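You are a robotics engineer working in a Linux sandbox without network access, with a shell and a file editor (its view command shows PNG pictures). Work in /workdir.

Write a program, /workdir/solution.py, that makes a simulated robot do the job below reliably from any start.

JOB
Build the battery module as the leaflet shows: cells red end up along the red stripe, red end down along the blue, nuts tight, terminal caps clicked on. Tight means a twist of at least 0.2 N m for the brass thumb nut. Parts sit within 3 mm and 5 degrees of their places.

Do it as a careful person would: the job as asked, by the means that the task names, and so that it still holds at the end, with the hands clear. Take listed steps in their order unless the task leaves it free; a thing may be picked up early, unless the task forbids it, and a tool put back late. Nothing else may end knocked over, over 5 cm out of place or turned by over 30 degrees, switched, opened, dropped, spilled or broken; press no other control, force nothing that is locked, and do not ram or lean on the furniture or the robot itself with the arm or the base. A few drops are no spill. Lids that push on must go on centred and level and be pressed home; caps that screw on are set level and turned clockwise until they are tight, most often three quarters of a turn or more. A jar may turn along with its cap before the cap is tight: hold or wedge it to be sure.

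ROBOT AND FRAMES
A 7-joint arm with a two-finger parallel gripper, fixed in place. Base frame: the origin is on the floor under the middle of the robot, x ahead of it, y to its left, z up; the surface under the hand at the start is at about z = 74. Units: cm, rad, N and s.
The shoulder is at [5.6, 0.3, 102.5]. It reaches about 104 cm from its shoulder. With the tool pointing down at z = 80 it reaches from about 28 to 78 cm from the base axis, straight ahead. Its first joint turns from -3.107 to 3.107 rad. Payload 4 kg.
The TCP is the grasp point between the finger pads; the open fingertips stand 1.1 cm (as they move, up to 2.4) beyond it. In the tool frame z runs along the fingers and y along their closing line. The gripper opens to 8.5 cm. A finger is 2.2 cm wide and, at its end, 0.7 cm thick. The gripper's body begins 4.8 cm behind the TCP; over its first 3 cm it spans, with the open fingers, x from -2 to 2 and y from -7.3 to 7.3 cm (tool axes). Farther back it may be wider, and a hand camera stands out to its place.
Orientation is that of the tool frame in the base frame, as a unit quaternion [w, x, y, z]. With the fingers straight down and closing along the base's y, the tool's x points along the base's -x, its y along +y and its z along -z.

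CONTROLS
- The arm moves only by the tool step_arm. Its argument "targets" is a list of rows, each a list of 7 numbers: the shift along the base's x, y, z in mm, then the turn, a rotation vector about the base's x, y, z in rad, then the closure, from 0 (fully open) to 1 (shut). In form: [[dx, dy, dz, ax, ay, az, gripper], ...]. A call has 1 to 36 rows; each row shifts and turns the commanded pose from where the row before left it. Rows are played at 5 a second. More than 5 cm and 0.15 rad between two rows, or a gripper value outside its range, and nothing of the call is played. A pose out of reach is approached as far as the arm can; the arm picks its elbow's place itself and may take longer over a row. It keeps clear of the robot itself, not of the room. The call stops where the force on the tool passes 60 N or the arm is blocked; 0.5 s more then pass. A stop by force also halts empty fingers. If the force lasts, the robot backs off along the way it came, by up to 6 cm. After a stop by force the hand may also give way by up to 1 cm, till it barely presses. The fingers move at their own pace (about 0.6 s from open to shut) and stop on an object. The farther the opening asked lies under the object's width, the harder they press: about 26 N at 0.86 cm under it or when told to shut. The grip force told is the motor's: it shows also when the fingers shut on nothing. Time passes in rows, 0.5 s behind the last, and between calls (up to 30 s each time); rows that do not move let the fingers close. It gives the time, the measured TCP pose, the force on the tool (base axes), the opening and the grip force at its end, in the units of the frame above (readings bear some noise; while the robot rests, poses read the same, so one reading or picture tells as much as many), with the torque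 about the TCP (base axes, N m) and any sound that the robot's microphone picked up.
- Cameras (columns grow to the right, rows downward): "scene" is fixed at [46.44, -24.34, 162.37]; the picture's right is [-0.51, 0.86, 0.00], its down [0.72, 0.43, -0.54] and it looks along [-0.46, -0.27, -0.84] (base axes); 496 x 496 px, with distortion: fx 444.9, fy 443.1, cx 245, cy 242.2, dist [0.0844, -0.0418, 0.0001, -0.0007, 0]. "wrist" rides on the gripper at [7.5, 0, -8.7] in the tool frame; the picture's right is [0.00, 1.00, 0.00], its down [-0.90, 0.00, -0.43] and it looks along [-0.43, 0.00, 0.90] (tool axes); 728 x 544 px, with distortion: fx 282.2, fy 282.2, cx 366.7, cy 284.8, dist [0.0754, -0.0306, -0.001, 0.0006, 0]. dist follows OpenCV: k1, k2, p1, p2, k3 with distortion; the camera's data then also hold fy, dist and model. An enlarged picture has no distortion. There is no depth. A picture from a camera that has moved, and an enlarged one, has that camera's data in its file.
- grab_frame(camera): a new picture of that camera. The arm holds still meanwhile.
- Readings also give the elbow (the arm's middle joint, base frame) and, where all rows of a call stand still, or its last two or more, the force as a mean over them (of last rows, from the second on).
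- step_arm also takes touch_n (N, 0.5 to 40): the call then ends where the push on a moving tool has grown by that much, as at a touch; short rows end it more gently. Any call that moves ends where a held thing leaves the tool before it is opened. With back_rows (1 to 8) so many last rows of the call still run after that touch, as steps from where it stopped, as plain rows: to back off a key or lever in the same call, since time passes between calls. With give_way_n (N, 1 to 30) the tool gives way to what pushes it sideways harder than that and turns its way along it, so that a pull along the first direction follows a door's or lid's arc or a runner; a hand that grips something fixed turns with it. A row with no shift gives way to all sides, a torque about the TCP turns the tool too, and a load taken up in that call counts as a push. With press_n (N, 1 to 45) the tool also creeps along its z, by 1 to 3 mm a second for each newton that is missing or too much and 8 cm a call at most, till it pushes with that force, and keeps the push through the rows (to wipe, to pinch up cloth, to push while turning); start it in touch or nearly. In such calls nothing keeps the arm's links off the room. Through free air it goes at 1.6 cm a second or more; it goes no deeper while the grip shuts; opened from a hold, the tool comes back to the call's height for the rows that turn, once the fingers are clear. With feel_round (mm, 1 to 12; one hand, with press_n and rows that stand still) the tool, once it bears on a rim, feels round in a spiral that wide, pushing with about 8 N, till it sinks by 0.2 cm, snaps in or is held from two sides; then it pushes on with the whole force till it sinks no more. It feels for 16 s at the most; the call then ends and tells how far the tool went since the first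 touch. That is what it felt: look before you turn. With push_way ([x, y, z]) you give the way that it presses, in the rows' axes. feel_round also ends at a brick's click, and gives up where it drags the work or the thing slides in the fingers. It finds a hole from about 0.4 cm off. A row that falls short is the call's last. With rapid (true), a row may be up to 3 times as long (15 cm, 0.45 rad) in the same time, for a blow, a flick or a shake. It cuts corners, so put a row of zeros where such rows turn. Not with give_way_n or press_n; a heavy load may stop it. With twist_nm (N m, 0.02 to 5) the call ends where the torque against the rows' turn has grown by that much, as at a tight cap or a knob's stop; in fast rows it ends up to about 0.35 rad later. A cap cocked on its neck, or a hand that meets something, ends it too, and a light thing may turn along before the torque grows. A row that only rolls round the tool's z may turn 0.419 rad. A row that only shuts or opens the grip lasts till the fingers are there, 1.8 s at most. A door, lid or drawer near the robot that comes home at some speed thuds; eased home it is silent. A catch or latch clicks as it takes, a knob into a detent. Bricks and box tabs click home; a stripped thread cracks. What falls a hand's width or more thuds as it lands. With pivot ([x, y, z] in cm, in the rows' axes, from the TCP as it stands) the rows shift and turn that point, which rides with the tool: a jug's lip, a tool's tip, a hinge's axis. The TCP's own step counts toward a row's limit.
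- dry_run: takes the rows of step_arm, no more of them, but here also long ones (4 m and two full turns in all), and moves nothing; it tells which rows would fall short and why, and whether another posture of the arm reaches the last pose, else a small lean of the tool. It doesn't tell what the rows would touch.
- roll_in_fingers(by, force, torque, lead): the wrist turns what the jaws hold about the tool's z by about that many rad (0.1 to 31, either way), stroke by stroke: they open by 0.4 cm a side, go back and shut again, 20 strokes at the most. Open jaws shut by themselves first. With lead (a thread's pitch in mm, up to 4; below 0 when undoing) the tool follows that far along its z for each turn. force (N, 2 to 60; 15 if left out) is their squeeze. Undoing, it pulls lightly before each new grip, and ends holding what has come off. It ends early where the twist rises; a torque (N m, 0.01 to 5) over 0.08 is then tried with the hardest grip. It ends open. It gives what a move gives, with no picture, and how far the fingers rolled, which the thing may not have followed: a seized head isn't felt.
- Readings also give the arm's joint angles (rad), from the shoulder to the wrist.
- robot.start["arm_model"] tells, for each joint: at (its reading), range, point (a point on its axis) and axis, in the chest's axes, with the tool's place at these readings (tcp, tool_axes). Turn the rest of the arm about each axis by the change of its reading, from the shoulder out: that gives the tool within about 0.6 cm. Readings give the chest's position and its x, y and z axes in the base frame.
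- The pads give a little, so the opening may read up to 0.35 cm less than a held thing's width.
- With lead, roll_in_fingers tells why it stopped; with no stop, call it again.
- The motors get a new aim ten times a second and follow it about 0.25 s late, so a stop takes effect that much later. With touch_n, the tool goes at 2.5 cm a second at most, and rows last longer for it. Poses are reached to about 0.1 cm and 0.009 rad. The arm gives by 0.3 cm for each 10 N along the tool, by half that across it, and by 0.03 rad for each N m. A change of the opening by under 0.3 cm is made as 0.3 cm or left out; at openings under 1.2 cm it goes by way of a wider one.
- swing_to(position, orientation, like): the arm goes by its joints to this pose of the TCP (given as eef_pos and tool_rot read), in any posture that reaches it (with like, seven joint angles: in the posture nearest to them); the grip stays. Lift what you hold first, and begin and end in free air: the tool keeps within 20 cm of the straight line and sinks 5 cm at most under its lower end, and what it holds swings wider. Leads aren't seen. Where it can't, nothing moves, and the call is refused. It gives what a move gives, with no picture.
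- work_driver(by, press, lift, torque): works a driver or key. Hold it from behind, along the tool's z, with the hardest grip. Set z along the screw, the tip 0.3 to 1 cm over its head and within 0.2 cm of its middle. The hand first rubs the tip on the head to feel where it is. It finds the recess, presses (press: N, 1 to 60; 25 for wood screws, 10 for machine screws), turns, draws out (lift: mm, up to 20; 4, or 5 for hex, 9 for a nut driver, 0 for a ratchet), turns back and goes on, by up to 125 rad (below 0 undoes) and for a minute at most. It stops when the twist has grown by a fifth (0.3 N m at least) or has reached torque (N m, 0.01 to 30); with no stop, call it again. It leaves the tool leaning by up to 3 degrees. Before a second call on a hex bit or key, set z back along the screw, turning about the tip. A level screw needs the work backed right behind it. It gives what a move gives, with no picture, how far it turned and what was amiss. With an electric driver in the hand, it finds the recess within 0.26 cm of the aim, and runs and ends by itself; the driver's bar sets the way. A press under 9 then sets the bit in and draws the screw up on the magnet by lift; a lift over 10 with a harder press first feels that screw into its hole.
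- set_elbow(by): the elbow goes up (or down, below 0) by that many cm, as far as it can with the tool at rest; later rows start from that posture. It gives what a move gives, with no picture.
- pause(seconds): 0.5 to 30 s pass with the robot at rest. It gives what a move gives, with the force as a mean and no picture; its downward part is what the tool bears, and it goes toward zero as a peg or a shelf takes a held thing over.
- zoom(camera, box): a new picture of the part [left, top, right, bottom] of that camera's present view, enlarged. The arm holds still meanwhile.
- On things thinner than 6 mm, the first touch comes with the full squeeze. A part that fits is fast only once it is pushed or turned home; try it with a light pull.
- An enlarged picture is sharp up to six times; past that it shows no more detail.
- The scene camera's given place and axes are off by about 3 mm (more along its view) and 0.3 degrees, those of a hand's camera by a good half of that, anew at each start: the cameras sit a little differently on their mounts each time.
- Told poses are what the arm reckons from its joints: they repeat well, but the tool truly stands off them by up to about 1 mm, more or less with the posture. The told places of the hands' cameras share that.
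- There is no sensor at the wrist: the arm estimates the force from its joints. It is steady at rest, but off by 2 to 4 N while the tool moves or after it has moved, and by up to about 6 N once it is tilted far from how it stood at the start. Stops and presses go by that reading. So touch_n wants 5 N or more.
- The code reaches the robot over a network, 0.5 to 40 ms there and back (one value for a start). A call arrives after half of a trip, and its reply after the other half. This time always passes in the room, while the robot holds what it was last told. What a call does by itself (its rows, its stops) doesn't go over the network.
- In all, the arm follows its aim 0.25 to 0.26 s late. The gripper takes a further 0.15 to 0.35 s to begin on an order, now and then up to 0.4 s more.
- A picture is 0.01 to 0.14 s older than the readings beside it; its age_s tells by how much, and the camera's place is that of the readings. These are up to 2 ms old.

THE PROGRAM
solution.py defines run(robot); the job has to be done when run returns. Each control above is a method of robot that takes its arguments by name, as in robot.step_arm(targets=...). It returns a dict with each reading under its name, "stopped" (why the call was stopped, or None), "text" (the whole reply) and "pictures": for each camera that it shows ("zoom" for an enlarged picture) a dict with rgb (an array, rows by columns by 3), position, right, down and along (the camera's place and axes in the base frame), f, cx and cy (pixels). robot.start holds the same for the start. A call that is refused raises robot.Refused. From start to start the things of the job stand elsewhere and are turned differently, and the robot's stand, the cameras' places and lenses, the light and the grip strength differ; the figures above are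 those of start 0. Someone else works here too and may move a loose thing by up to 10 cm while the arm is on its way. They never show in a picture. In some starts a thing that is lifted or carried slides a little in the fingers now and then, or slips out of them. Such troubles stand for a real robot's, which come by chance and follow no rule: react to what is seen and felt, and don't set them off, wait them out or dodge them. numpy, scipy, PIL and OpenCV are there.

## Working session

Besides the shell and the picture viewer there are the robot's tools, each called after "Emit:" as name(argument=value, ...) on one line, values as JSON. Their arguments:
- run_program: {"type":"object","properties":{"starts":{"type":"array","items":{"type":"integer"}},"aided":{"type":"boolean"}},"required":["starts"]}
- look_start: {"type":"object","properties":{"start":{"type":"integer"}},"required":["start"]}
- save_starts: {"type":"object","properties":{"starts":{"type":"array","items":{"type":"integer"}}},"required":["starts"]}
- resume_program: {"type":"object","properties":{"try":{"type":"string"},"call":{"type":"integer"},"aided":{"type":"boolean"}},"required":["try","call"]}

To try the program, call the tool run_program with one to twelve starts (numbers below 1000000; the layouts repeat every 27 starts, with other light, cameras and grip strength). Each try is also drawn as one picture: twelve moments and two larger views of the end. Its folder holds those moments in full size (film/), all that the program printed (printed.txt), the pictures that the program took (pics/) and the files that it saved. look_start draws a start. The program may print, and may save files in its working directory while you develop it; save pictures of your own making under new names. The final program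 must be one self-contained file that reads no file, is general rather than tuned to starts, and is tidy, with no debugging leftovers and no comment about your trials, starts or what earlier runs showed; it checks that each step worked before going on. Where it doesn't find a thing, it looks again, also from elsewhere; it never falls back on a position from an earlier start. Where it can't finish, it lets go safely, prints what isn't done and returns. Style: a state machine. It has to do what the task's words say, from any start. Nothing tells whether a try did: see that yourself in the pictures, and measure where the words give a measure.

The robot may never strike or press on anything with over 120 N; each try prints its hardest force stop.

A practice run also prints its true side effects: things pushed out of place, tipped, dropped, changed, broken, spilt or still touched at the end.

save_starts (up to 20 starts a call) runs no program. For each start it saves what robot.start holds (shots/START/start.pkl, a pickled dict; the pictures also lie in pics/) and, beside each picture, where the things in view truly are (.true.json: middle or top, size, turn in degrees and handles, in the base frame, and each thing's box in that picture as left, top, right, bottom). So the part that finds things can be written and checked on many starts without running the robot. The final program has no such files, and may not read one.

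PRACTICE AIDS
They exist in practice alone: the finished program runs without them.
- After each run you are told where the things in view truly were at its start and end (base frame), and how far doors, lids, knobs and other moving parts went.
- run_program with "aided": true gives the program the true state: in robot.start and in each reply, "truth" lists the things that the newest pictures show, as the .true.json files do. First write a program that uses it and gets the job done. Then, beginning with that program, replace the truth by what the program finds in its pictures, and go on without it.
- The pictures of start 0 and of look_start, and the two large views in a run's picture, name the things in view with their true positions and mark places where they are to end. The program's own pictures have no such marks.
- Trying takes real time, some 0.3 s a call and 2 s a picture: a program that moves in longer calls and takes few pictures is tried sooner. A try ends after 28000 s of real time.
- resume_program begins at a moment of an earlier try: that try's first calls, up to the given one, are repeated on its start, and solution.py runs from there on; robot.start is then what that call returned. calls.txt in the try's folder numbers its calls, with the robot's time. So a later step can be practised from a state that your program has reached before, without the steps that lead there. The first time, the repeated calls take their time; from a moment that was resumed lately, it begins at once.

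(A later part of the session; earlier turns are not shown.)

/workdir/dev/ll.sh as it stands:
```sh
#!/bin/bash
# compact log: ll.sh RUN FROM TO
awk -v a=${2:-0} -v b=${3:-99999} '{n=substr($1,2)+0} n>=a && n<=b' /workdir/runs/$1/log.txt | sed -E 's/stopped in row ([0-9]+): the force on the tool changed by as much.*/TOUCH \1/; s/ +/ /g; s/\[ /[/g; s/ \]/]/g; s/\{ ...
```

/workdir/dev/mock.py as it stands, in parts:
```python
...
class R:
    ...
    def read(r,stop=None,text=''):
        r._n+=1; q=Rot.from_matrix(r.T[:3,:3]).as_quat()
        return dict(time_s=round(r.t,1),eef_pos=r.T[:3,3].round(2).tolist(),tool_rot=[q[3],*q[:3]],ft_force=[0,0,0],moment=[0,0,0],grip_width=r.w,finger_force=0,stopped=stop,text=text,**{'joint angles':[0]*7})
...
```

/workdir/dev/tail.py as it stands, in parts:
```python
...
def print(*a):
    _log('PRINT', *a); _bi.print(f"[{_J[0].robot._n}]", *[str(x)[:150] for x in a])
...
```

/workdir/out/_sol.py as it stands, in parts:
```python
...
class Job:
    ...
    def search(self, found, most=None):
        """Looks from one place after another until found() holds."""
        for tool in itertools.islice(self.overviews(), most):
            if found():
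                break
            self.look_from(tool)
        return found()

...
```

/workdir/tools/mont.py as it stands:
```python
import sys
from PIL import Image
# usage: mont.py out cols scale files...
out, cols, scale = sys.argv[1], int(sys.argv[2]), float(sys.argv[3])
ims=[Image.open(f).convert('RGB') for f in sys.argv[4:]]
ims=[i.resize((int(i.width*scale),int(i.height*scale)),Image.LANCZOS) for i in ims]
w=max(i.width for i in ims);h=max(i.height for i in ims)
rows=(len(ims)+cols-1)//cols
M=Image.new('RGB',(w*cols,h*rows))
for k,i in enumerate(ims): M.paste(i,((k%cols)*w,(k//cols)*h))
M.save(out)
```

```bash
cd /workdir && python tools/mont.py out/m.png 3 0.66 runs/019_start56/v0333.jpg runs/019_start56/v0338.jpg runs/019_start56/v0348.jpg runs/019_start59/v0026.jpg runs/019_start59/v0029.jpg runs/019_start59/v0049.jpg runs/019_start63/v0303.jpg runs/019_start63/v0306.jpg runs/019_start63/v0311.jpg; ls runs/019_start59/v* | head -30 | tr '\n' ' ' | sed 's/runs.019_start59.//g'; ls runs/019_start63/v03[01]* | tr '\n' ' '| sed 's/runs.019_start63.//g'; W=210 dev/ll.sh 019_start59 20 62 | grep -v "STATE" | head -70
```

```text
v0005.jpg v0007.jpg v0008.jpg v0010.jpg v0011.jpg v0013.jpg v0014.jpg v0016.jpg v0019.jpg v0026.jpg v0028.jpg v0029.jpg v0031.jpg v0033.jpg v0034.jpg v0036.jpg v0038.jpg v0039.jpg v0041.jpg v0043.jpg v0044.jpg v0046.jpg v0049.jpg v0056.jpg v0058.jpg v0059.jpg v0062.jpg v0065.jpg v0066.jpg v0068.jpg v0302.jpg v0304.jpg v0305.jpg v0307.jpg v0310.jpg v0318.jpg [20 31s] 2r [0. 0. 0.] p [70.65, 22.37, 77.02] F [-0.5, 2.1, 2.3] w 1.64 j37 -0.3 1.6 
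[21 32s] 3r [0. 0. 3.5] p [70.6, 22.41, 80.58] F [0.8, 1.1, -1.4] w 1.64 j37 -0.3 1.6 
[22 34s] 20r [-3.543 -31.192 7.167] p [67.0, -8.87, 87.73] F [2.0, 1.6, -0.9] w 1.64 j37 -0.0 0.4 
[22 38s] INJECT drop cooler at [67. -8.87 87.73] 20 21
[23 38s] 3r [-0.426 -1.08 0.093] p [66.66, -9.92, 87.81] F [2.1, 0.2, 0.6] w 3.08 j37 0.0 0.3 
[23 39s] PRINT Setback in bring: injected drop
[24 39s] 1r [0. 0. 0.028] p [66.66, -9.92, 87.8] F [2.1, 0.2, 0.6] w 3.08 j37 0.0 0.3 
[25 40s] 2r [0. 0. 0.] p [66.66, -9.92, 87.8] F [2.0, 0.3, 0.5] w 8.51 j37 0.0 0.3 
[26 42s] update 26 2.6s gone [] new ['cooler[67.1 -14.4]'] missing {'cell': 1} cooler[67.1 -14.4 76.5]A?z[-0. -0.01 1.]m2.14
[27 42s] 7r [-5.817 -3.057 0.895] p [60.83, -13.0, 88.72] F [2.7, 1.2, -1.1] w 8.51 j37 0.1 0.1 
[28 47s] update 28 2.7s gone [] new [] missing {'cell': 1} cooler[67.1 -14.5 76.5]A?z[-0. -0. 1.]m2.16
[29 47s] pinpoint 29 4.2s cooler ['[67.24 -14.49 75.3] askew False z[0. 0. 1.] x[0.99 0.11 -0.] merit 1.88 sup 0.52']
[29 47s] PRINT Setback in make_room: no grip was found for the cooling plate
[30 47s] 2r [0. 0. 0.] p [60.84, -13.0, 88.7] F [2.9, 1.0, -0.9] w 8.51 j37 0.1 0.1 
[31 55s] update 31 3.1s gone [] new [] missing {'cell': 1} cooler[67.2 -14.5 75.3]?z[-0. -0. 1.]m2.02
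[32 55s] 20r [-2.053 -10.62 -7.563] p [58.81, -23.66, 81.15] F [0.9, 2.3, -0.5] w 8.51 j37 -0.8 1.8 
[33 63s] update 33 3.6s gone ['cooler[67.2 -14.5]'] new ['cooler[67.7 -13.5]'] missing {'cell': 1} cooler[67.7 -13.5 75.3]?z[-0. -0. 1.]m2.01
[34 63s] pinpoint 34 3.9s cooler ['[62.95 -5.66 77.93] askew True z[0.11 -0.65 -0.75] x[-0.54 -0.67 0.51] merit 1.60 sup 0.86']
[35 63s] 17r [2.039 16.763 4.925] p [60.78, -6.94, 86.14] F [0.2, -0.3, 0.1] w 8.51 j37 0.1 1.0 
[36 76s] update 36 3.1s gone ['cooler[62.9 -5.7]'] new ['cooler[67.7 -15.6]'] missing {'cell': 1} cooler[67.7 -15.6 75.3]?z[-0. 0. 1.]m1.92
[37 76s] 10r [6.888 -8.886 2.869] p [67.73, -15.72, 88.99] F [0.1, 0.4, 0.7] w 8.51 j37 0.1 1.0 
[38 81s] update 38 2.5s gone ['cooler[67.7 -15.6]'] new ['cooler[66.7 -14.8]'] missing {'cell': 1} cooler[66.7 -14.8 75.3]?z[0. 0. 1.]m2.05
[39 81s] pinpoint 39 4.3s cooler ['[67.04 -14.47 76.55] askew True z[0. 0. 1.] x[0.99 0.11 -0.] merit 2.19 sup 0.95']
[39 81s] PRINT Setback in make_room: no grip was found for the cooling plate
[40 81s] 2r [0. 0. 0.] p [67.73, -15.69, 89.0] F [-0.1, 0.6, 0.9] w 8.51 j37 0.1 1.0 
[41 90s] update 41 2.8s gone [] new [] missing {'cell': 1} cooler[67. -14.5 76.6]A?z[0. 0. 1.]m2.28
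[42 90s] 18r [-0.686 1.427 1.244] p [67.02, -14.27, 90.21] F [0.7, -1.1, 2.1] w 8.51 j37 0.3 -0.4 
[43 97s] update 43 3.4s gone [] new ['cell[42. 12.5]'] missing {} cooler[67. -14.5 76.6]A?z[0. 0. 1.]m2.28
[44 97s] pinpoint 44 4.4s cooler ['[68.68 -13.7 78.21] askew True z[0.11 -0.95 -0.3] x[0.99 0.13 -0.04] merit 1.53 sup 0.70']
[45 97s] 16r [0.934 -0.073 -5.173] p [67.92, -14.39, 85.02] F [1.6, 2.8, 0.1] w 8.51 j37 -0.4 1.1 
[46 110s] update 46 1.4s cooler[68.7 -13.7 78.2]Az[0.11 -0.95 -0.3]m1.89
[46 110s] plan cooler to [36.8 -38.5 79.2] side [1. 0. 0.] cost 14.69 w 2.6 open 4.0 z [0.54 0.31 -0.78] way [0. 0. 1.] c [-0.07 0.18 1.3]
[47 110s] 3r [0.019 0.009 -0.487] p [67.92, -14.36, 84.6] F [0.2, 1.0, 0.6] w 3.96 j37 -0.4 1.1 
[48 113s] 10r [0.019 -0.006 -4.527] T9 p [67.91, -14.31, 80.01] F [2.8, -0.2, 0.1] w 3.96 j37 -0.4 1.2 
[49 116s] fit 49 cooler sup 0.62 sh 0.94 d [-0.017 -0.035 0.457] r [-0.034 -0.201 0.019] at [68.542 -12.269 78.196]
[49 116s] fit 49 cooler sup 0.53 sh 1.00 d [-0.043 -0.069 0.031] r [0.024 0.003 -0.003] at [68.493 -12.538 78.434]
[49 116s] fit 49 cooler sup 0.54 sh 1.00 d [-0.001 -0.151 0.039] r [0.025 0.004 0.007] at [68.548 -12.537 78.456]
[49 116s] fit 49 cooler sup 0.61 sh 1.00 d [-0.057 -0.015 0.159] r [0.114 0.011 -0.01] at [68.515 -12.439 78.83]
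[50 116s] 1r [0.007 -0.08 0.] p [67.98, -14.48, 80.08] F [4.0, 1.6, -1.0] w 3.96 j37 -0.4 1.2 
[51 117s] 2r [0. 0. 0.] p [67.98, -14.5, 80.07] F [3.7, 1.2, -1.2] w 1.57 j37 -0.4 1.2 
[52 118s] 2r [0. 0. 0.] p [67.9, -14.41, 80.04] F [3.7, 0.6, -1.6] w 3.96 j37 -0.4 1.2 
[53 119s] 2r [0. 0. 4.5] p [67.92, -14.41, 84.56] F [2.7, 1.8, -1.2] w 3.96 j37 -0.4 1.1 
[53 120s] PRINT Setback in take: the fingers closed to 1.57 cm, not on the part
[54 120s] 2r [0. 0. 4.101] p [67.92, -14.42, 88.67] F [1.8, 1.0, -2.0] w 3.96 j37 -0.4 1.0 
[55 121s] 2r [0. 0. 0.] p [67.93, -14.43, 88.7] F [1.8, 1.0, -2.0] w 8.48 j37 -0.4 1.0 
[56 123s] update 56 3.1s cooler[68.7 -13.8 78.4]A?z[0.12 -0.99 -0.03]m2.13
[57 123s] 27r [-2.945 12.8 -4.168] p [64.94, -1.56, 84.46] F [1.6, -2.2, 0.2] w 8.48 j37 1.3 -1.3 
[58 132s] update 58 2.6s cooler[68.7 -13.8 78.4]A?z[0.12 -0.99 -0.03]m1.83
[59 132s] pinpoint 59 4.7s cooler ['[66.96 -13.81 76.57] askew True z[-0.01 0.05 -1.] x[-0.99 -0.16 0.] merit 1.79 sup 0.87']
[59 132s] PRINT Setback in make_room: no grip was found for the cooling plate
[60 132s] 1r [0. 0. 2.589] p [64.98, -1.54, 87.06] F [0.4, -2.5, -1.3] w 8.48 j37 1.3 -1.3 
[61 141s] 2r [0. 0. 0.] p [64.97, -1.58, 87.05] F [0.7, -2.2, -0.9] w 8.48 j37 1.3 -1.3 
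[62 142s] update 62 3.1s cooler[67. -13.8 76.6]A?z[-0.01 0.05 -1.]m1.89Traceback (most recent call last):
  File "/workdir/tools/mont.py", line 5, in <module>
    ims=[Image.open(f).convert('RGB') for f in sys.argv[4:]]
         ~~~~~~~~~~^^^
    fp = builtins.open(filename, "rb")
FileNotFoundError: [Errno 2] No such file or directory: 'runs/019_start63/v0303.jpg'
```

View /workdir/out/m.png

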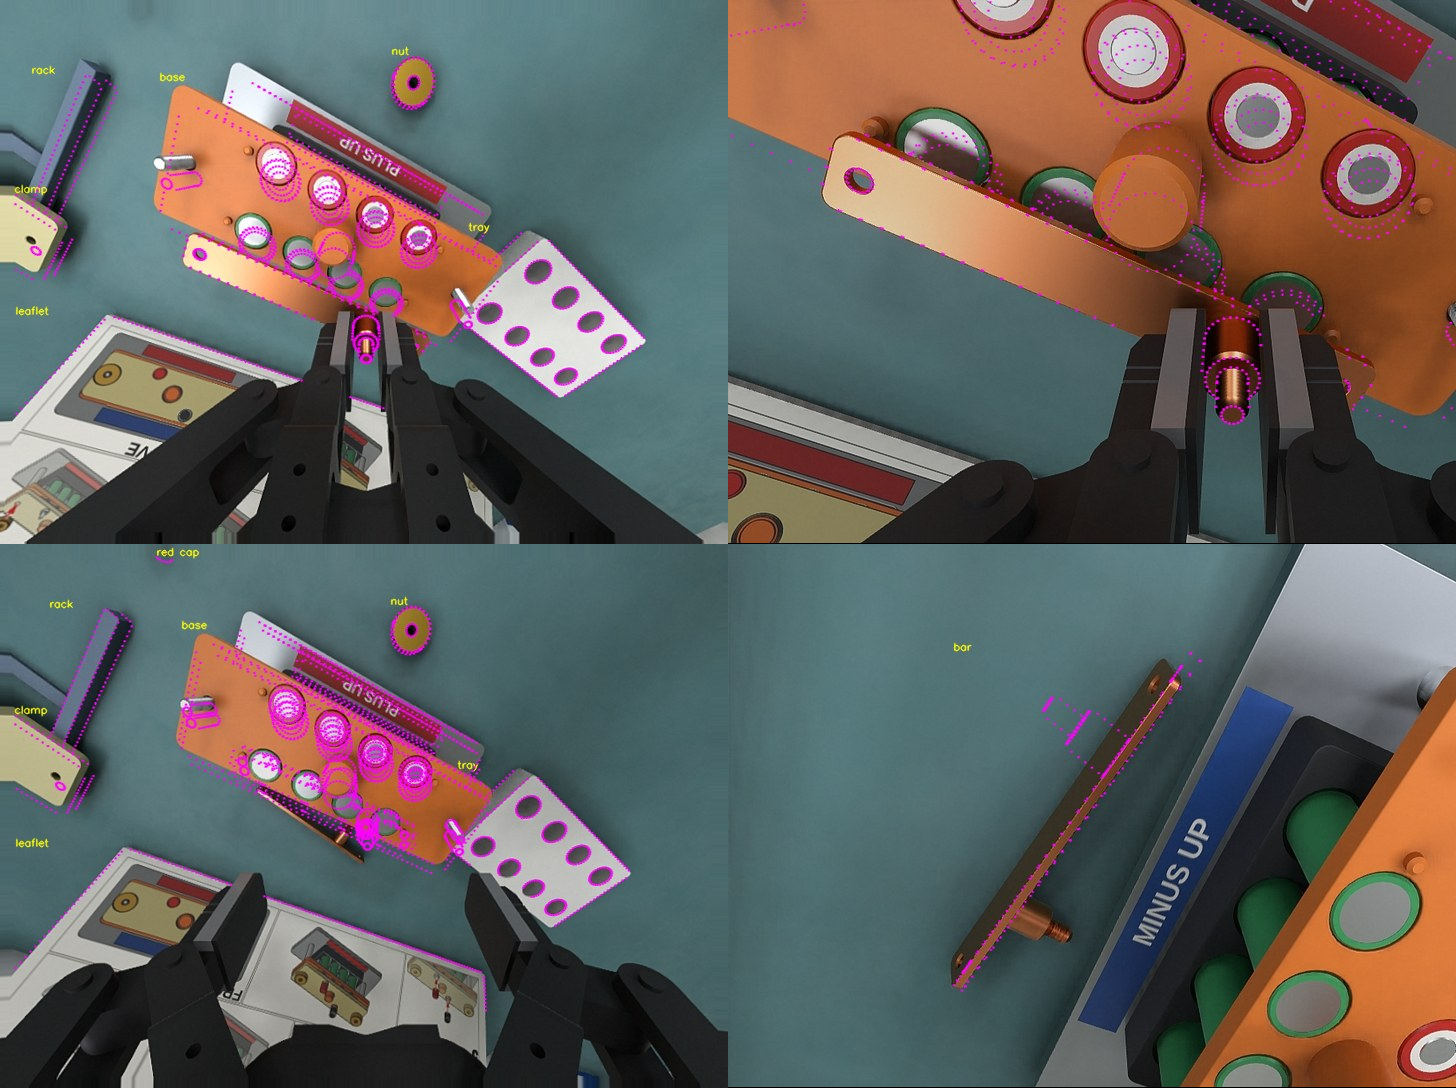

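```bash
cd /workdir && python tools/mont.py out/m.png 3 0.66 runs/019_start56/v0333.jpg runs/019_start56/v0338.jpg runs/019_start56/v0348.jpg runs/019_start59/v0026.jpg runs/019_start59/v0029.jpg runs/019_start59/v0039.jpg runs/019_start63/v0302.jpg runs/019_start63/v0305.jpg runs/019_start63/v0310.jpg;  W=210 dev/ll.sh 019_start63 298 332 | grep -v "STATE" | head -70
```

```text
[298 552s] 3r [0. 0. 3.5] p [-27.24, -53.06, 81.29] F [-1.3, 0.0, 0.7] w 1.8 j37 0.5 -0.1 
[299 553s] 10r [20.1 -8.012 7.936] p [-7.15, -61.07, 89.24] F [-2.5, 0.2, 0.0] w 1.8 j37 0.5 -0.3 
[299 555s] INJECT drop frame at [-7.15 -61.07 89.24] 10 14
[300 555s] 3r [7.334 -1.078 -0.007] p [0.17, -62.17, 89.23] F [-2.1, -1.7, 0.7] w 3.15 j37 0.5 -0.4 
[300 556s] PRINT Setback in bring: injected drop
[301 556s] 2r [0. 0. 0.] p [0.26, -62.18, 89.18] F [-2.8, -0.7, 0.7] w 8.52 j37 0.5 -0.4 
[302 558s] update 302 3.3s gone [] new ['frame[-9.3 -67.8]'] missing {} frame[-9.3 -67.8 76.6]?z[0.03 -0.03 1.]m2.01
[303 558s] 7r [-7.859 2.108 4.533] p [-7.6, -60.11, 93.66] F [-2.4, -1.3, -1.1] w 8.52 j37 0.4 0.2 
[304 564s] update 304 3.0s frame[-9.2 -67.8 76.6]?z[0.01 0.01 1.]m2.26
[305 564s] pinpoint 305 5.3s frame ['[-9.23 -67.83 76.65] askew False z[0. 0.01 1.] x[-0.05 1. -0.01] merit 2.24 sup 0.87']
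[306 564s] 13r [-1.605 -7.74 -8.805] p [-9.27, -67.82, 84.83] F [-2.4, -1.3, 0.5] w 8.52 j37 0.6 -0.9 
[307 576s] update 307 1.0s
[307 576s] plan frame mounts cost 1.67 w 1.7 open 3.1 z [-0. -0.01 -1.] way [0. 0. 1.] c [0. 0. 2.2]
[308 576s] 3r [0.021 0.002 -0.47] p [-9.22, -67.82, 84.48] F [-1.7, -0.2, 1.3] w 3.12 j37 0.6 -0.9 
[309 580s] 10r [-0.004 0.002 -4.545] T9 p [-9.26, -67.78, 79.95] F [-2.1, 0.7, 0.8] w 3.12 j37 0.5 -0.8 
[310 582s] fit 310 frame sup 0.82 sh 0.83 d [0.116 -0.05 0.002] r [0.007 -0.003 -0.001] at [-9.117 -67.887 76.204]
[311 582s] 1r [0.109 -0.066 0.] p [-9.13, -67.95, 80.0] F [-2.4, -0.6, 0.4] w 3.12 j37 0.5 -0.9 
[312 583s] 1r [0.006 0.033 -0.055] p [-9.09, -67.91, 79.9] F [-1.2, -0.7, -0.3] w 3.12 j37 0.5 -0.9 
[313 584s] 2r [0. 0. 0.] p [-9.11, -67.9, 79.9] F [-1.2, -0.8, -0.2] w 0.6 j37 0.5 -0.9 
[314 585s] 2r [0. 0. 0.] p [-9.1, -67.9, 79.9] F [-1.1, -0.6, -0.3] w 3.12 j37 0.5 -0.9 
[315 586s] 2r [0. 0. 4.5] p [-9.15, -67.86, 84.43] F [-1.6, -1.7, -1.1] w 3.12 j37 0.5 -0.9 
[315 587s] PRINT Setback in take: the fingers closed to 0.6 cm, not on the part
[316 587s] 2r [0. 0. 3.469] p [-9.13, -67.84, 87.88] F [-1.0, -0.6, -0.7] w 3.12 j37 0.6 -0.9 
[317 588s] 2r [0. 0. 0.] p [-9.16, -67.85, 87.91] F [-0.8, -0.5, -1.6] w 8.52 j37 0.6 -0.9 
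[318 590s] update 318 3.2s frame[-9.1 -67.9 76.7]?z[-0. -0. 1.]m2.24
[319 590s] 29r [-12.113 11.51 -2.133] p [-21.19, -56.32, 85.82] F [-3.0, 0.4, -1.4] w 8.52 j37 -0.3 2.1 
[320 600s] update 320 4.0s frame[-9.1 -67.9 76.7]?z[-0. -0. 1.]m2.24
[321 600s] pinpoint 321 5.4s frame ['[-9.15 -67.96 76.46] askew False z[-0.01 0. 1.] x[-0.05 1. -0.] merit 2.15 sup 0.79']
[322 600s] 16r [12.015 -11.615 -0.979] p [-9.16, -67.96, 84.68] F [-1.1, -1.2, 0.3] w 8.52 j37 0.1 1.6 
[323 614s] update 323 1.1s
[323 614s] plan frame mounts cost 1.83 w 1.7 open 3.1 z [0.01 -0. -1.] way [0. 0. 1.] c [0. 0. 2.2]
[324 614s] 3r [-0.017 0.003 -0.538] p [-9.15, -67.98, 84.32] F [-1.1, -0.1, 0.2] w 3.12 j37 0.1 1.6 
[325 617s] 10r [-0.022 0.013 -4.559] T9 p [-9.15, -67.94, 79.6] F [-1.4, -0.4, 0.4] w 3.12 j37 0.1 1.6 
[326 619s] fit 326 frame sup 0.80 sh 0.82 d [-0.029 0.114 0.195] r [0.002 0.008 -0.] at [-9.174 -67.846 76.209]
[327 619s] 1r [-0.012 0.11 0.] p [-9.17, -67.84, 79.69] F [-2.5, 0.0, -0.4] w 3.12 j37 0.1 1.6 
[328 620s] 2r [0. 0. 0.] p [-9.17, -67.84, 79.7] F [-2.3, 0.0, -0.4] w 0.63 j37 0.1 1.6 
[329 622s] 2r [0. 0. 0.] p [-9.17, -67.84, 79.7] F [-2.3, -0.1, -0.3] w 3.12 j37 0.1 1.6 
[330 623s] 2r [0. 0. 4.5] p [-9.18, -67.82, 84.15] F [-1.5, 0.5, -1.0] w 3.12 j37 0.1 1.6 
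[330 624s] PRINT Setback in take: the fingers closed to 0.63 cm, not on the part
[331 624s] 2r [0. 0. 3.662] p [-9.19, -67.83, 87.86] F [-2.2, 0.1, 0.2] w 3.12 j37 0.1 1.6 
[332 625s] 2r [0. 0. 0.] p [-9.2, -67.83, 87.84] F [-2.8, 0.1, -0.5] w 8.52 j37 0.1 1.6 
```

View /workdir/out/m.png

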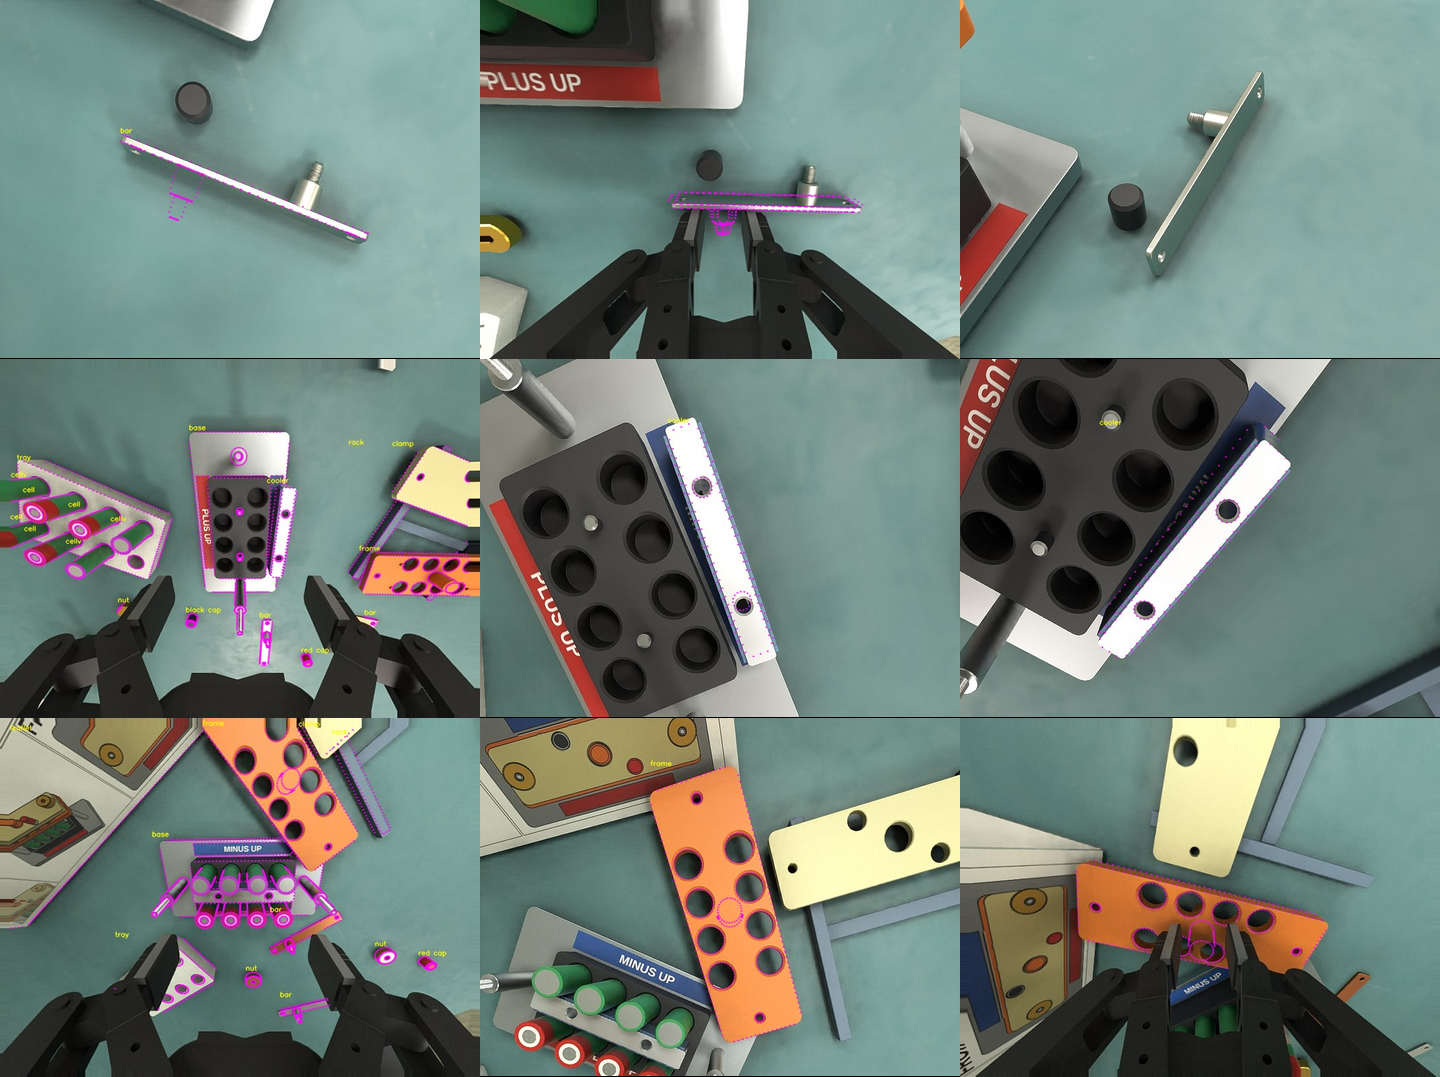

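```bash
cd /workdir && W=200 dev/ll.sh 019_start13 404 447 | grep -v "STATE\|  update" | cut -c1-190| tail -32; grep -B3 "module sup 0.00" runs/019_start*/log.txt | grep "STATE\|module" | cut -c1-150
```

```text
[423 866s] 6r [0. 0. -1.1] T6 p [34.69, -36.86, 76.28] F [-1.4, 1.5, 0.4] w 2.57 j37 -0.6 2.3 TOUCH 6
[424 868s] 2r [0. 0. 0.] p [34.68, -36.85, 76.28] F [-1.4, 1.4, -0.3] w 3.65 j37 -0.6 2.3 
[425 869s] 3r [0. 0. 8.436] p [34.65, -36.74, 84.68] F [-1.9, -0.1, -0.4] w 3.65 j37 -0.7 2.2 
[426 870s] 2r [0. 0. 0.] p [34.64, -36.76, 84.68] F [-1.1, 0.3, -0.6] w 8.53 j37 -0.7 2.2 
[427 872s] update 427 1.5s gone ['nut[36. -34.9]'] new ['nut[36.4 -33.3]'] missing {} nut[36.4 -33.3 74.9]?z[-0. -0. 1.]m2.38
[428 872s] 16r [-5.49 1.928 -4.467] p [29.2, -34.87, 80.25] F [-1.3, 0.1, -0.5] w 8.53 j37 -0.6 2.0 
[429 878s] update 429 1.2s nut[36.5 -33.3 74.9]?z[-0. -0. 1.]m2.38
[430 878s] pinpoint 430 3.9s nut ['[36.44 -33.34 74.91] askew False z[-0. 0. 1.] x[1. -0. 0.] merit 2.26 sup 0.91']
[431 878s] 14r [7.246 1.534 4.559] p [36.47, -33.33, 84.81] F [-0.5, -1.2, 0.3] w 8.53 j37 0.1 0.6 
[432 886s] update 432 0.3s
[432 886s] plan nut mounts cost 1.43 w 2.6 open 4.0 z [0. -0. -1.] way [0. 0. 1.] c [0. 0. 0.9]
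[433 886s] 4r [-0.017 -0.003 -3.666] p [36.39, -33.37, 81.14] F [-0.7, -1.8, -0.2] w 3.97 j37 0.1 0.6 
[434 888s] 10r [0.023 0.017 -4.5] T9 p [36.42, -33.34, 76.61] F [-1.1, -0.7, 0.9] w 3.97 j37 0.1 0.6 
[435 891s] fit 435 nut sup 0.88 sh 1.00 d [0.012 0.028 0.] r [-0. 0. -0.] at [36.449 -33.309 74.]
[436 891s] 1r [0.012 0.028 0.] p [36.44, -33.35, 76.65] F [-1.2, -0.7, 0.9] w 3.97 j37 0.1 0.6 
[437 892s] 2r [0. 0. 0.] p [36.44, -33.35, 76.66] F [-0.8, -1.6, 0.6] w 2.59 j37 0.1 0.6 
[438 893s] 3r [0. 0. 3.5] p [36.41, -33.3, 80.19] F [-1.1, -2.4, -1.2] w 2.59 j37 0.1 0.6 
[439 894s] 10r [18.737 -13.25 7.693] p [55.26, -46.58, 87.85] F [-0.6, -1.3, -0.2] w 2.59 j37 0.0 0.8 
[440 897s] fit 440 nut sup 0.85 sh 1.00 d [0.002 -0.003 -0.138] r [0. -0. -0.] at [55.269 -46.586 85.328]
[440 897s] fit 440 nut sup 0.85 sh 1.00 d [-0.027 -0.004 -0.107] r [0.001 -0.026 0.] at [55.218 -46.588 85.297]
[440 897s] update 440 0.3s
[441 897s] 1r [-0.05 0.004 -0.005] p [55.16, -46.55, 87.82] F [-1.5, -1.3, -0.5] w 2.59 j37 0.0 0.8 
[442 898s] 2r [0.001 -0.009 -0.763] T9 p [55.07, -46.56, 87.07] F [0.6, -1.7, 0.7] w 2.59 j37 0.0 0.8 
[443 899s] fit 443 nut sup 0.69 sh 1.00 d [0.008 0.011 -0.016] r [0. -0. -0.] at [55.091 -46.552 84.564]
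[443 899s] fit 443 nut sup 0.67 sh 1.00 d [0.024 0.012 -0.036] r [0.003 0.002 -0.] at [55.109 -46.549 84.584]
[443 899s] fit 443 module sup 0.80 sh 0.35 d [-0.032 0.053 -0.011] r [0.001 0.001 0.001] at [47.897 -48.831 73.989]
[444 899s] 1r [-0.032 0.062 -0.03] p [55.08, -46.55, 87.08] F [0.5, -1.7, 0.6] w 2.59 j37 0.0 0.8 
[444 900s] left 1.49 in hand [0.011 0.007 2.507] [0.001 0. -1.]
[445 900s] 12r [0.024 0.023 -1.119] T6 p [55.13, -46.47, 86.35] F [-1.1, -1.2, -1.1] w 2.59 j37 0.0 0.8 TOUCH 9
[445 902s] PRINT Setback in screw: the nut does not go onto its post
[446 902s] 1r [0. 0. 1.662] p [55.23, -46.79, 89.06] F [1.0, -2.5, 3.9] w 2.59 j37 0.0 0.8 
[447 903s] 1r [-0.1 0.32 -1.048] p [55.05, -46.18, 87.02] F [-1.1, -1.3, -0.4] w 2.59 j37 0.0 0.8 
runs/019_start13/log.txt:[366 638s]    fit 366 module sup 0.00 sh 0.00 d [-0. -0.  0.] r [0. 0. 0.] at [ 47.956 -48.859  74.   ]
runs/019_start54/log.txt:[300 486s]    fit 300 module sup 0.00 sh 0.00 d [0. 0. 0.] r [0. 0. 0.] at [  4.677 -65.661  74.   ]
runs/019_start57/log.txt:[290 487s]    fit 290 module sup 0.00 sh 0.00 d [-0.  0.  0.] r [0. 0. 0.] at [ 48.553 -46.494  74.   ]
runs/019_start60/log.txt:[302 497s]    fit 302 module sup 0.00 sh 0.00 d [-0. -0. -0.] r [0. 0. 0.] at [ 51.931 -46.505  74.   ]
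runs/019_start62/log.txt:[320 538s]    fit 320 module sup 0.00 sh 0.00 d [0. 0. 0.] r [0. 0. 0.] at [ 53.208 -12.087  74.   ]
```

```bash
cd /workdir && W=200 dev/ll.sh 019_start64 8 30 | grep -v "STATE" | cut -c1-170; echo;  W=200 dev/ll.sh 019_start63 17 22 | grep -v "STATE" | cut -c1-170; echo; W=200 dev/ll.sh 019_start63 128 134 | grep -v "STATE" | cut -c1-170
```

```text
[8 12s] 18r [1.688 -34.743 -23.21] p [43.87, -59.81, 84.83] F [0.7, -0.2, 0.5] w 8.53 j37 -0.1 -0.8 
[9 18s] update 9 0.7s
[10 18s] 5r [0.255 -0.176 -6.006] p [44.08, -60.05, 78.87] F [-0.5, -0.8, -0.3] w 7.64 j37 -0.1 -0.8 
[11 21s] 4r [0.013 0.038 -1.53] T9 p [44.13, -59.98, 77.27] F [0.2, 0.0, 0.6] w 7.6 j37 -0.1 -0.8 
[12 22s] 2r [0. 0. 0.] p [44.02, -59.99, 77.33] F [-1.4, 0.9, 0.5] w 6.2 j37 -0.1 -0.8 
[13 24s] 9r [-3.754 5.908 0.] p [40.77, -54.54, 77.5] F [5.2, -8.3, 0.0] w 6.24 j37 -0.1 -1.1 
[14 26s] 2r [0. 0. 0.] p [40.75, -54.52, 77.54] F [0.2, -1.0, -0.3] w 7.6 j37 -0.1 -1.1 
[15 28s] 4r [0. 0. 9.608] p [40.31, -54.04, 86.9] F [0.9, 0.1, -0.2] w 7.6 j37 -0.1 -1.1 
[16 30s] 2r [0. 0. 0.] p [40.31, -54.04, 86.95] F [1.0, 0.3, 0.2] w 8.53 j37 -0.1 -1.1 
[17 31s] update 17 0.9s
[18 31s] 3r [0.483 -0.458 2.591] p [40.85, -54.44, 89.54] F [-0.2, 0.9, -0.8] w 8.53 j37 -0.0 -1.3 
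[19 33s] fit 19 base sup 0.48 sh 1.00 d [0.043 0.034 0.] r [0. 0. 0.005] at [40.857 -54.477 74.]
[19 33s] PRINT Setback in calibrate: the base is not where it was
[20 33s] 2r [0. 0. 0.] p [40.82, -54.44, 89.5] F [-0.4, 0.9, -0.6] w 8.53 j37 -0.0 -1.3 
[21 34s] update 21 1.2s gone ['base[40.8 -54.5]'] new ['base[40.3 -55.5]'] missing {}
[22 34s] 3r [-0.555 -1.071 -4.72] p [40.27, -55.53, 84.76] F [-0.2, 0.1, 0.1] w 8.53 j37 -0.1 -1.1 
[23 37s] update 23 0.8s
[24 37s] 4r [0.007 0.063 -5.971] p [40.27, -55.54, 78.77] F [-0.1, 0.6, 0.9] w 7.6 j37 -0.1 -1.1 
[25 40s] 3r [0.005 0.032 -1.48] T9 p [40.32, -55.49, 77.31] F [-0.8, -0.2, 0.2] w 7.6 j37 -0.1 -1.1 
[26 41s] 2r [0. 0. 0.] p [40.22, -55.41, 77.34] F [-2.0, 0.5, 1.5] w 6.2 j37 -0.1 -1.1 
[27 42s] 2r [0.325 1.376 0.] p [40.33, -54.69, 77.31] F [-3.6, -8.7, -0.8] w 6.2 j37 -0.1 -1.1 
[28 43s] 2r [0. 0. 0.] p [40.34, -54.68, 77.3] F [-1.4, -0.3, -0.7] w 7.6 j37 -0.1 -1.1 
[29 45s] 4r [0. 0. 9.608] p [40.55, -54.03, 86.98] F [-0.2, -0.1, -1.3] w 7.6 j37 -0.1 -1.1 
[30 47s] 2r [0. 0. 0.] p [40.59, -54.14, 86.97] F [-0.6, 0.1, -0.7] w 8.48 j37 -0.1 -1.1 

[17 24s] 9r [23.613 -4.734 -4.68] p [23.81, -66.99, 84.82] F [-1.0, -1.1, -0.2] w 8.52 j37 -0.5 1.1 
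[18 27s] update 18 1.2s
[18 27s] plan cooler mounts cost 1.50 w 1.6 open 3.0 z [0. -0. -1.] way [0. 0. 1.] c [0. 0. 1.6]
[19 27s] 4r [0.076 0.002 -3.269] p [23.89, -66.92, 81.5] F [-2.0, -0.5, -0.6] w 3.0 j37 -0.5 1.0 
[20 30s] 9r [-0.02 -0.04 -4.479] T9 p [23.82, -66.97, 76.94] F [-2.9, 0.1, -0.8] w 3.0 j37 -0.5 1.0 
[21 32s] fit 21 cooler sup 0.11 sh 1.00 d [0.057 -0.61 0.] r [0. 0. 0.053] at [23.907 -67.611 74.]
[22 32s] 2r [0. 0. 4.5] p [23.84, -66.97, 81.5] F [-0.7, -0.5, -1.4] w 3.0 j37 -0.5 1.0 
[22 33s] PRINT Setback in take: the part is not between the fingers

[128 275s] fit 128 cell sup 0.63 sh 0.90 d [-0.448 0.07 0.] r [0. -0. -0.] at [3.935 -59.552 80.5]
[129 275s] 1r [-0.448 0.07 0.] p [3.87, -59.57, 81.26] F [-2.7, -0.8, 0.2] w 3.15 j37 -0.1 1.0 
[130 276s] 1r [0.033 0.009 0.062] p [3.93, -59.56, 81.46] F [-1.2, 0.0, 0.8] w 3.15 j37 -0.1 1.0 
[131 276s] 2r [0. 0. 0.] p [3.94, -59.56, 81.35] F [-1.9, -1.0, 1.5] w 1.8 j37 -0.1 1.0 
[132 278s] 5r [0. 0. 7.2] p [3.95, -59.52, 88.66] F [-1.3, -1.0, -0.7] w 1.8 j37 -0.1 1.0 
[133 280s] 4r [-3.815 -4.87 3.509] p [0.1, -64.39, 92.04] F [-1.6, 0.2, -0.9] w 1.8 j37 -0.1 1.0 
[134 281s] fit 134 cell sup 0.58 sh 1.00 d [0.007 0.053 -0.014] r [-0.016 0.002 0.] at [0.083 -64.429 91.204]
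[134 281s] fit 134 cell sup 0.94 sh 0.98 d [0.955 -0.051 -1.158] r [-0.007 0.02 -0.] at [0.889 -64.912 92.348]
[134 281s] PRINT Setback in bring: the part has shifted in the fingers
[134 281s] plan cell to [34. -43. 80.5] side [0. 0. 1.] cost 0.02 w 1.8 open 3.2 z [0. -0. -1.] way [0. 0. 1.] c [0. -0. 0.7]
```

```bash
cd /workdir && python - <<'E'
import re,glob
for f in sorted(glob.glob('runs/01[379]_start*/log.txt')):
    L=open(f).read().split('\n'); o=[]
    for i,l in enumerate(L):
        if 'STATE screw' in l:
            try:
                left=float(re.search(r'left (\S+)',L[i+1]).group(1)); ih=re.search(r'in hand \[(.*?)\]',L[i+1]).group(1).split()[2]
                k=i-1
                while ' p [' not in L[k]: k-=1
                z0=float(re.search(r' p \[(.*?)\]',L[k]).group(1).split(',')[2]); z1=float(re.search(r' p \[(.*?)\]',L[i+2]).group(1).split(',')[2])
                o.append(f"{left-(z0-z1):.2f}{'T' if 'force' in L[i+2] else ''}(z{z1:.2f} ih{ih})")
            except Exception as e: o.append('?')
    print(f[5:-8],*o)
E
python tools/mont.py out/m.png 3 0.66 runs/019_start13/v0366.jpg runs/019_start13/v0443.jpg runs/019_start63/v0021.jpg runs/019_start57/v0290.jpg runs/019_start57/v0287.jpg runs/019_start64/v0017.jpg
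```

```text
013_start1 0.61T(z86.24 ih2.52) 0.65T(z86.31 ih2.609)
013_start11 0.62T(z86.24 ih2.52) 0.74T(z86.30 ih2.498)
013_start12 0.69T(z86.24 ih2.498)
013_start13
013_start27 0.59T(z86.35 ih2.615) 0.64T(z86.32 ih2.582)
013_start29 0.56T(z86.35 ih2.619) 0.67T(z86.35 ih2.584)
013_start30 0.71T(z86.22 ih2.449) 0.60T(z86.25 ih2.504)
013_start34
013_start4 0.65T(z86.28 ih2.561) 0.72T(z86.39 ih2.582)
013_start5 0.59(z86.29 ih2.527) 0.68T(z86.35 ih2.574)
013_start6 0.68T(z86.21 ih2.484) 0.59(z86.33 ih2.624)
013_start8 0.66T(z86.28 ih2.517) 0.62T(z86.35 ih2.616)
017_start12 0.71T(z86.29 ih2.551) 0.62T(z86.24 ih2.499)
017_start13
017_start29 0.62T(z86.33 ih2.573) 0.69T(z86.30 ih2.543)
017_start34 0.69T(z86.35 ih2.561) 0.72T(z86.29 ih2.494)
019_start13 0.63T(z86.30 ih2.545) 0.76T(z86.35 ih2.507) 0.70T(z86.35 ih2.546)
019_start34 0.66T(z86.32 ih2.536) 0.75T(z86.38 ih2.518)
019_start54 0.60T(z86.32 ih2.654) 0.69T(z86.25 ih2.469)
019_start55
019_start56
019_start57 0.67T(z86.33 ih2.55) 0.63T(z86.25 ih2.526)
019_start58 0.62(z86.27 ih2.587) 0.65T(z86.28 ih2.533)
019_start59
019_start60 0.71T(z86.24 ih2.473) 0.63(z86.33 ih2.589)
019_start62 0.62T(z86.24 ih2.552) 0.69T(z87.08 ih3.283)
019_start63
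019_start64 0.65T(z86.24 ih2.539) 0.73(z86.34 ih2.508)
```

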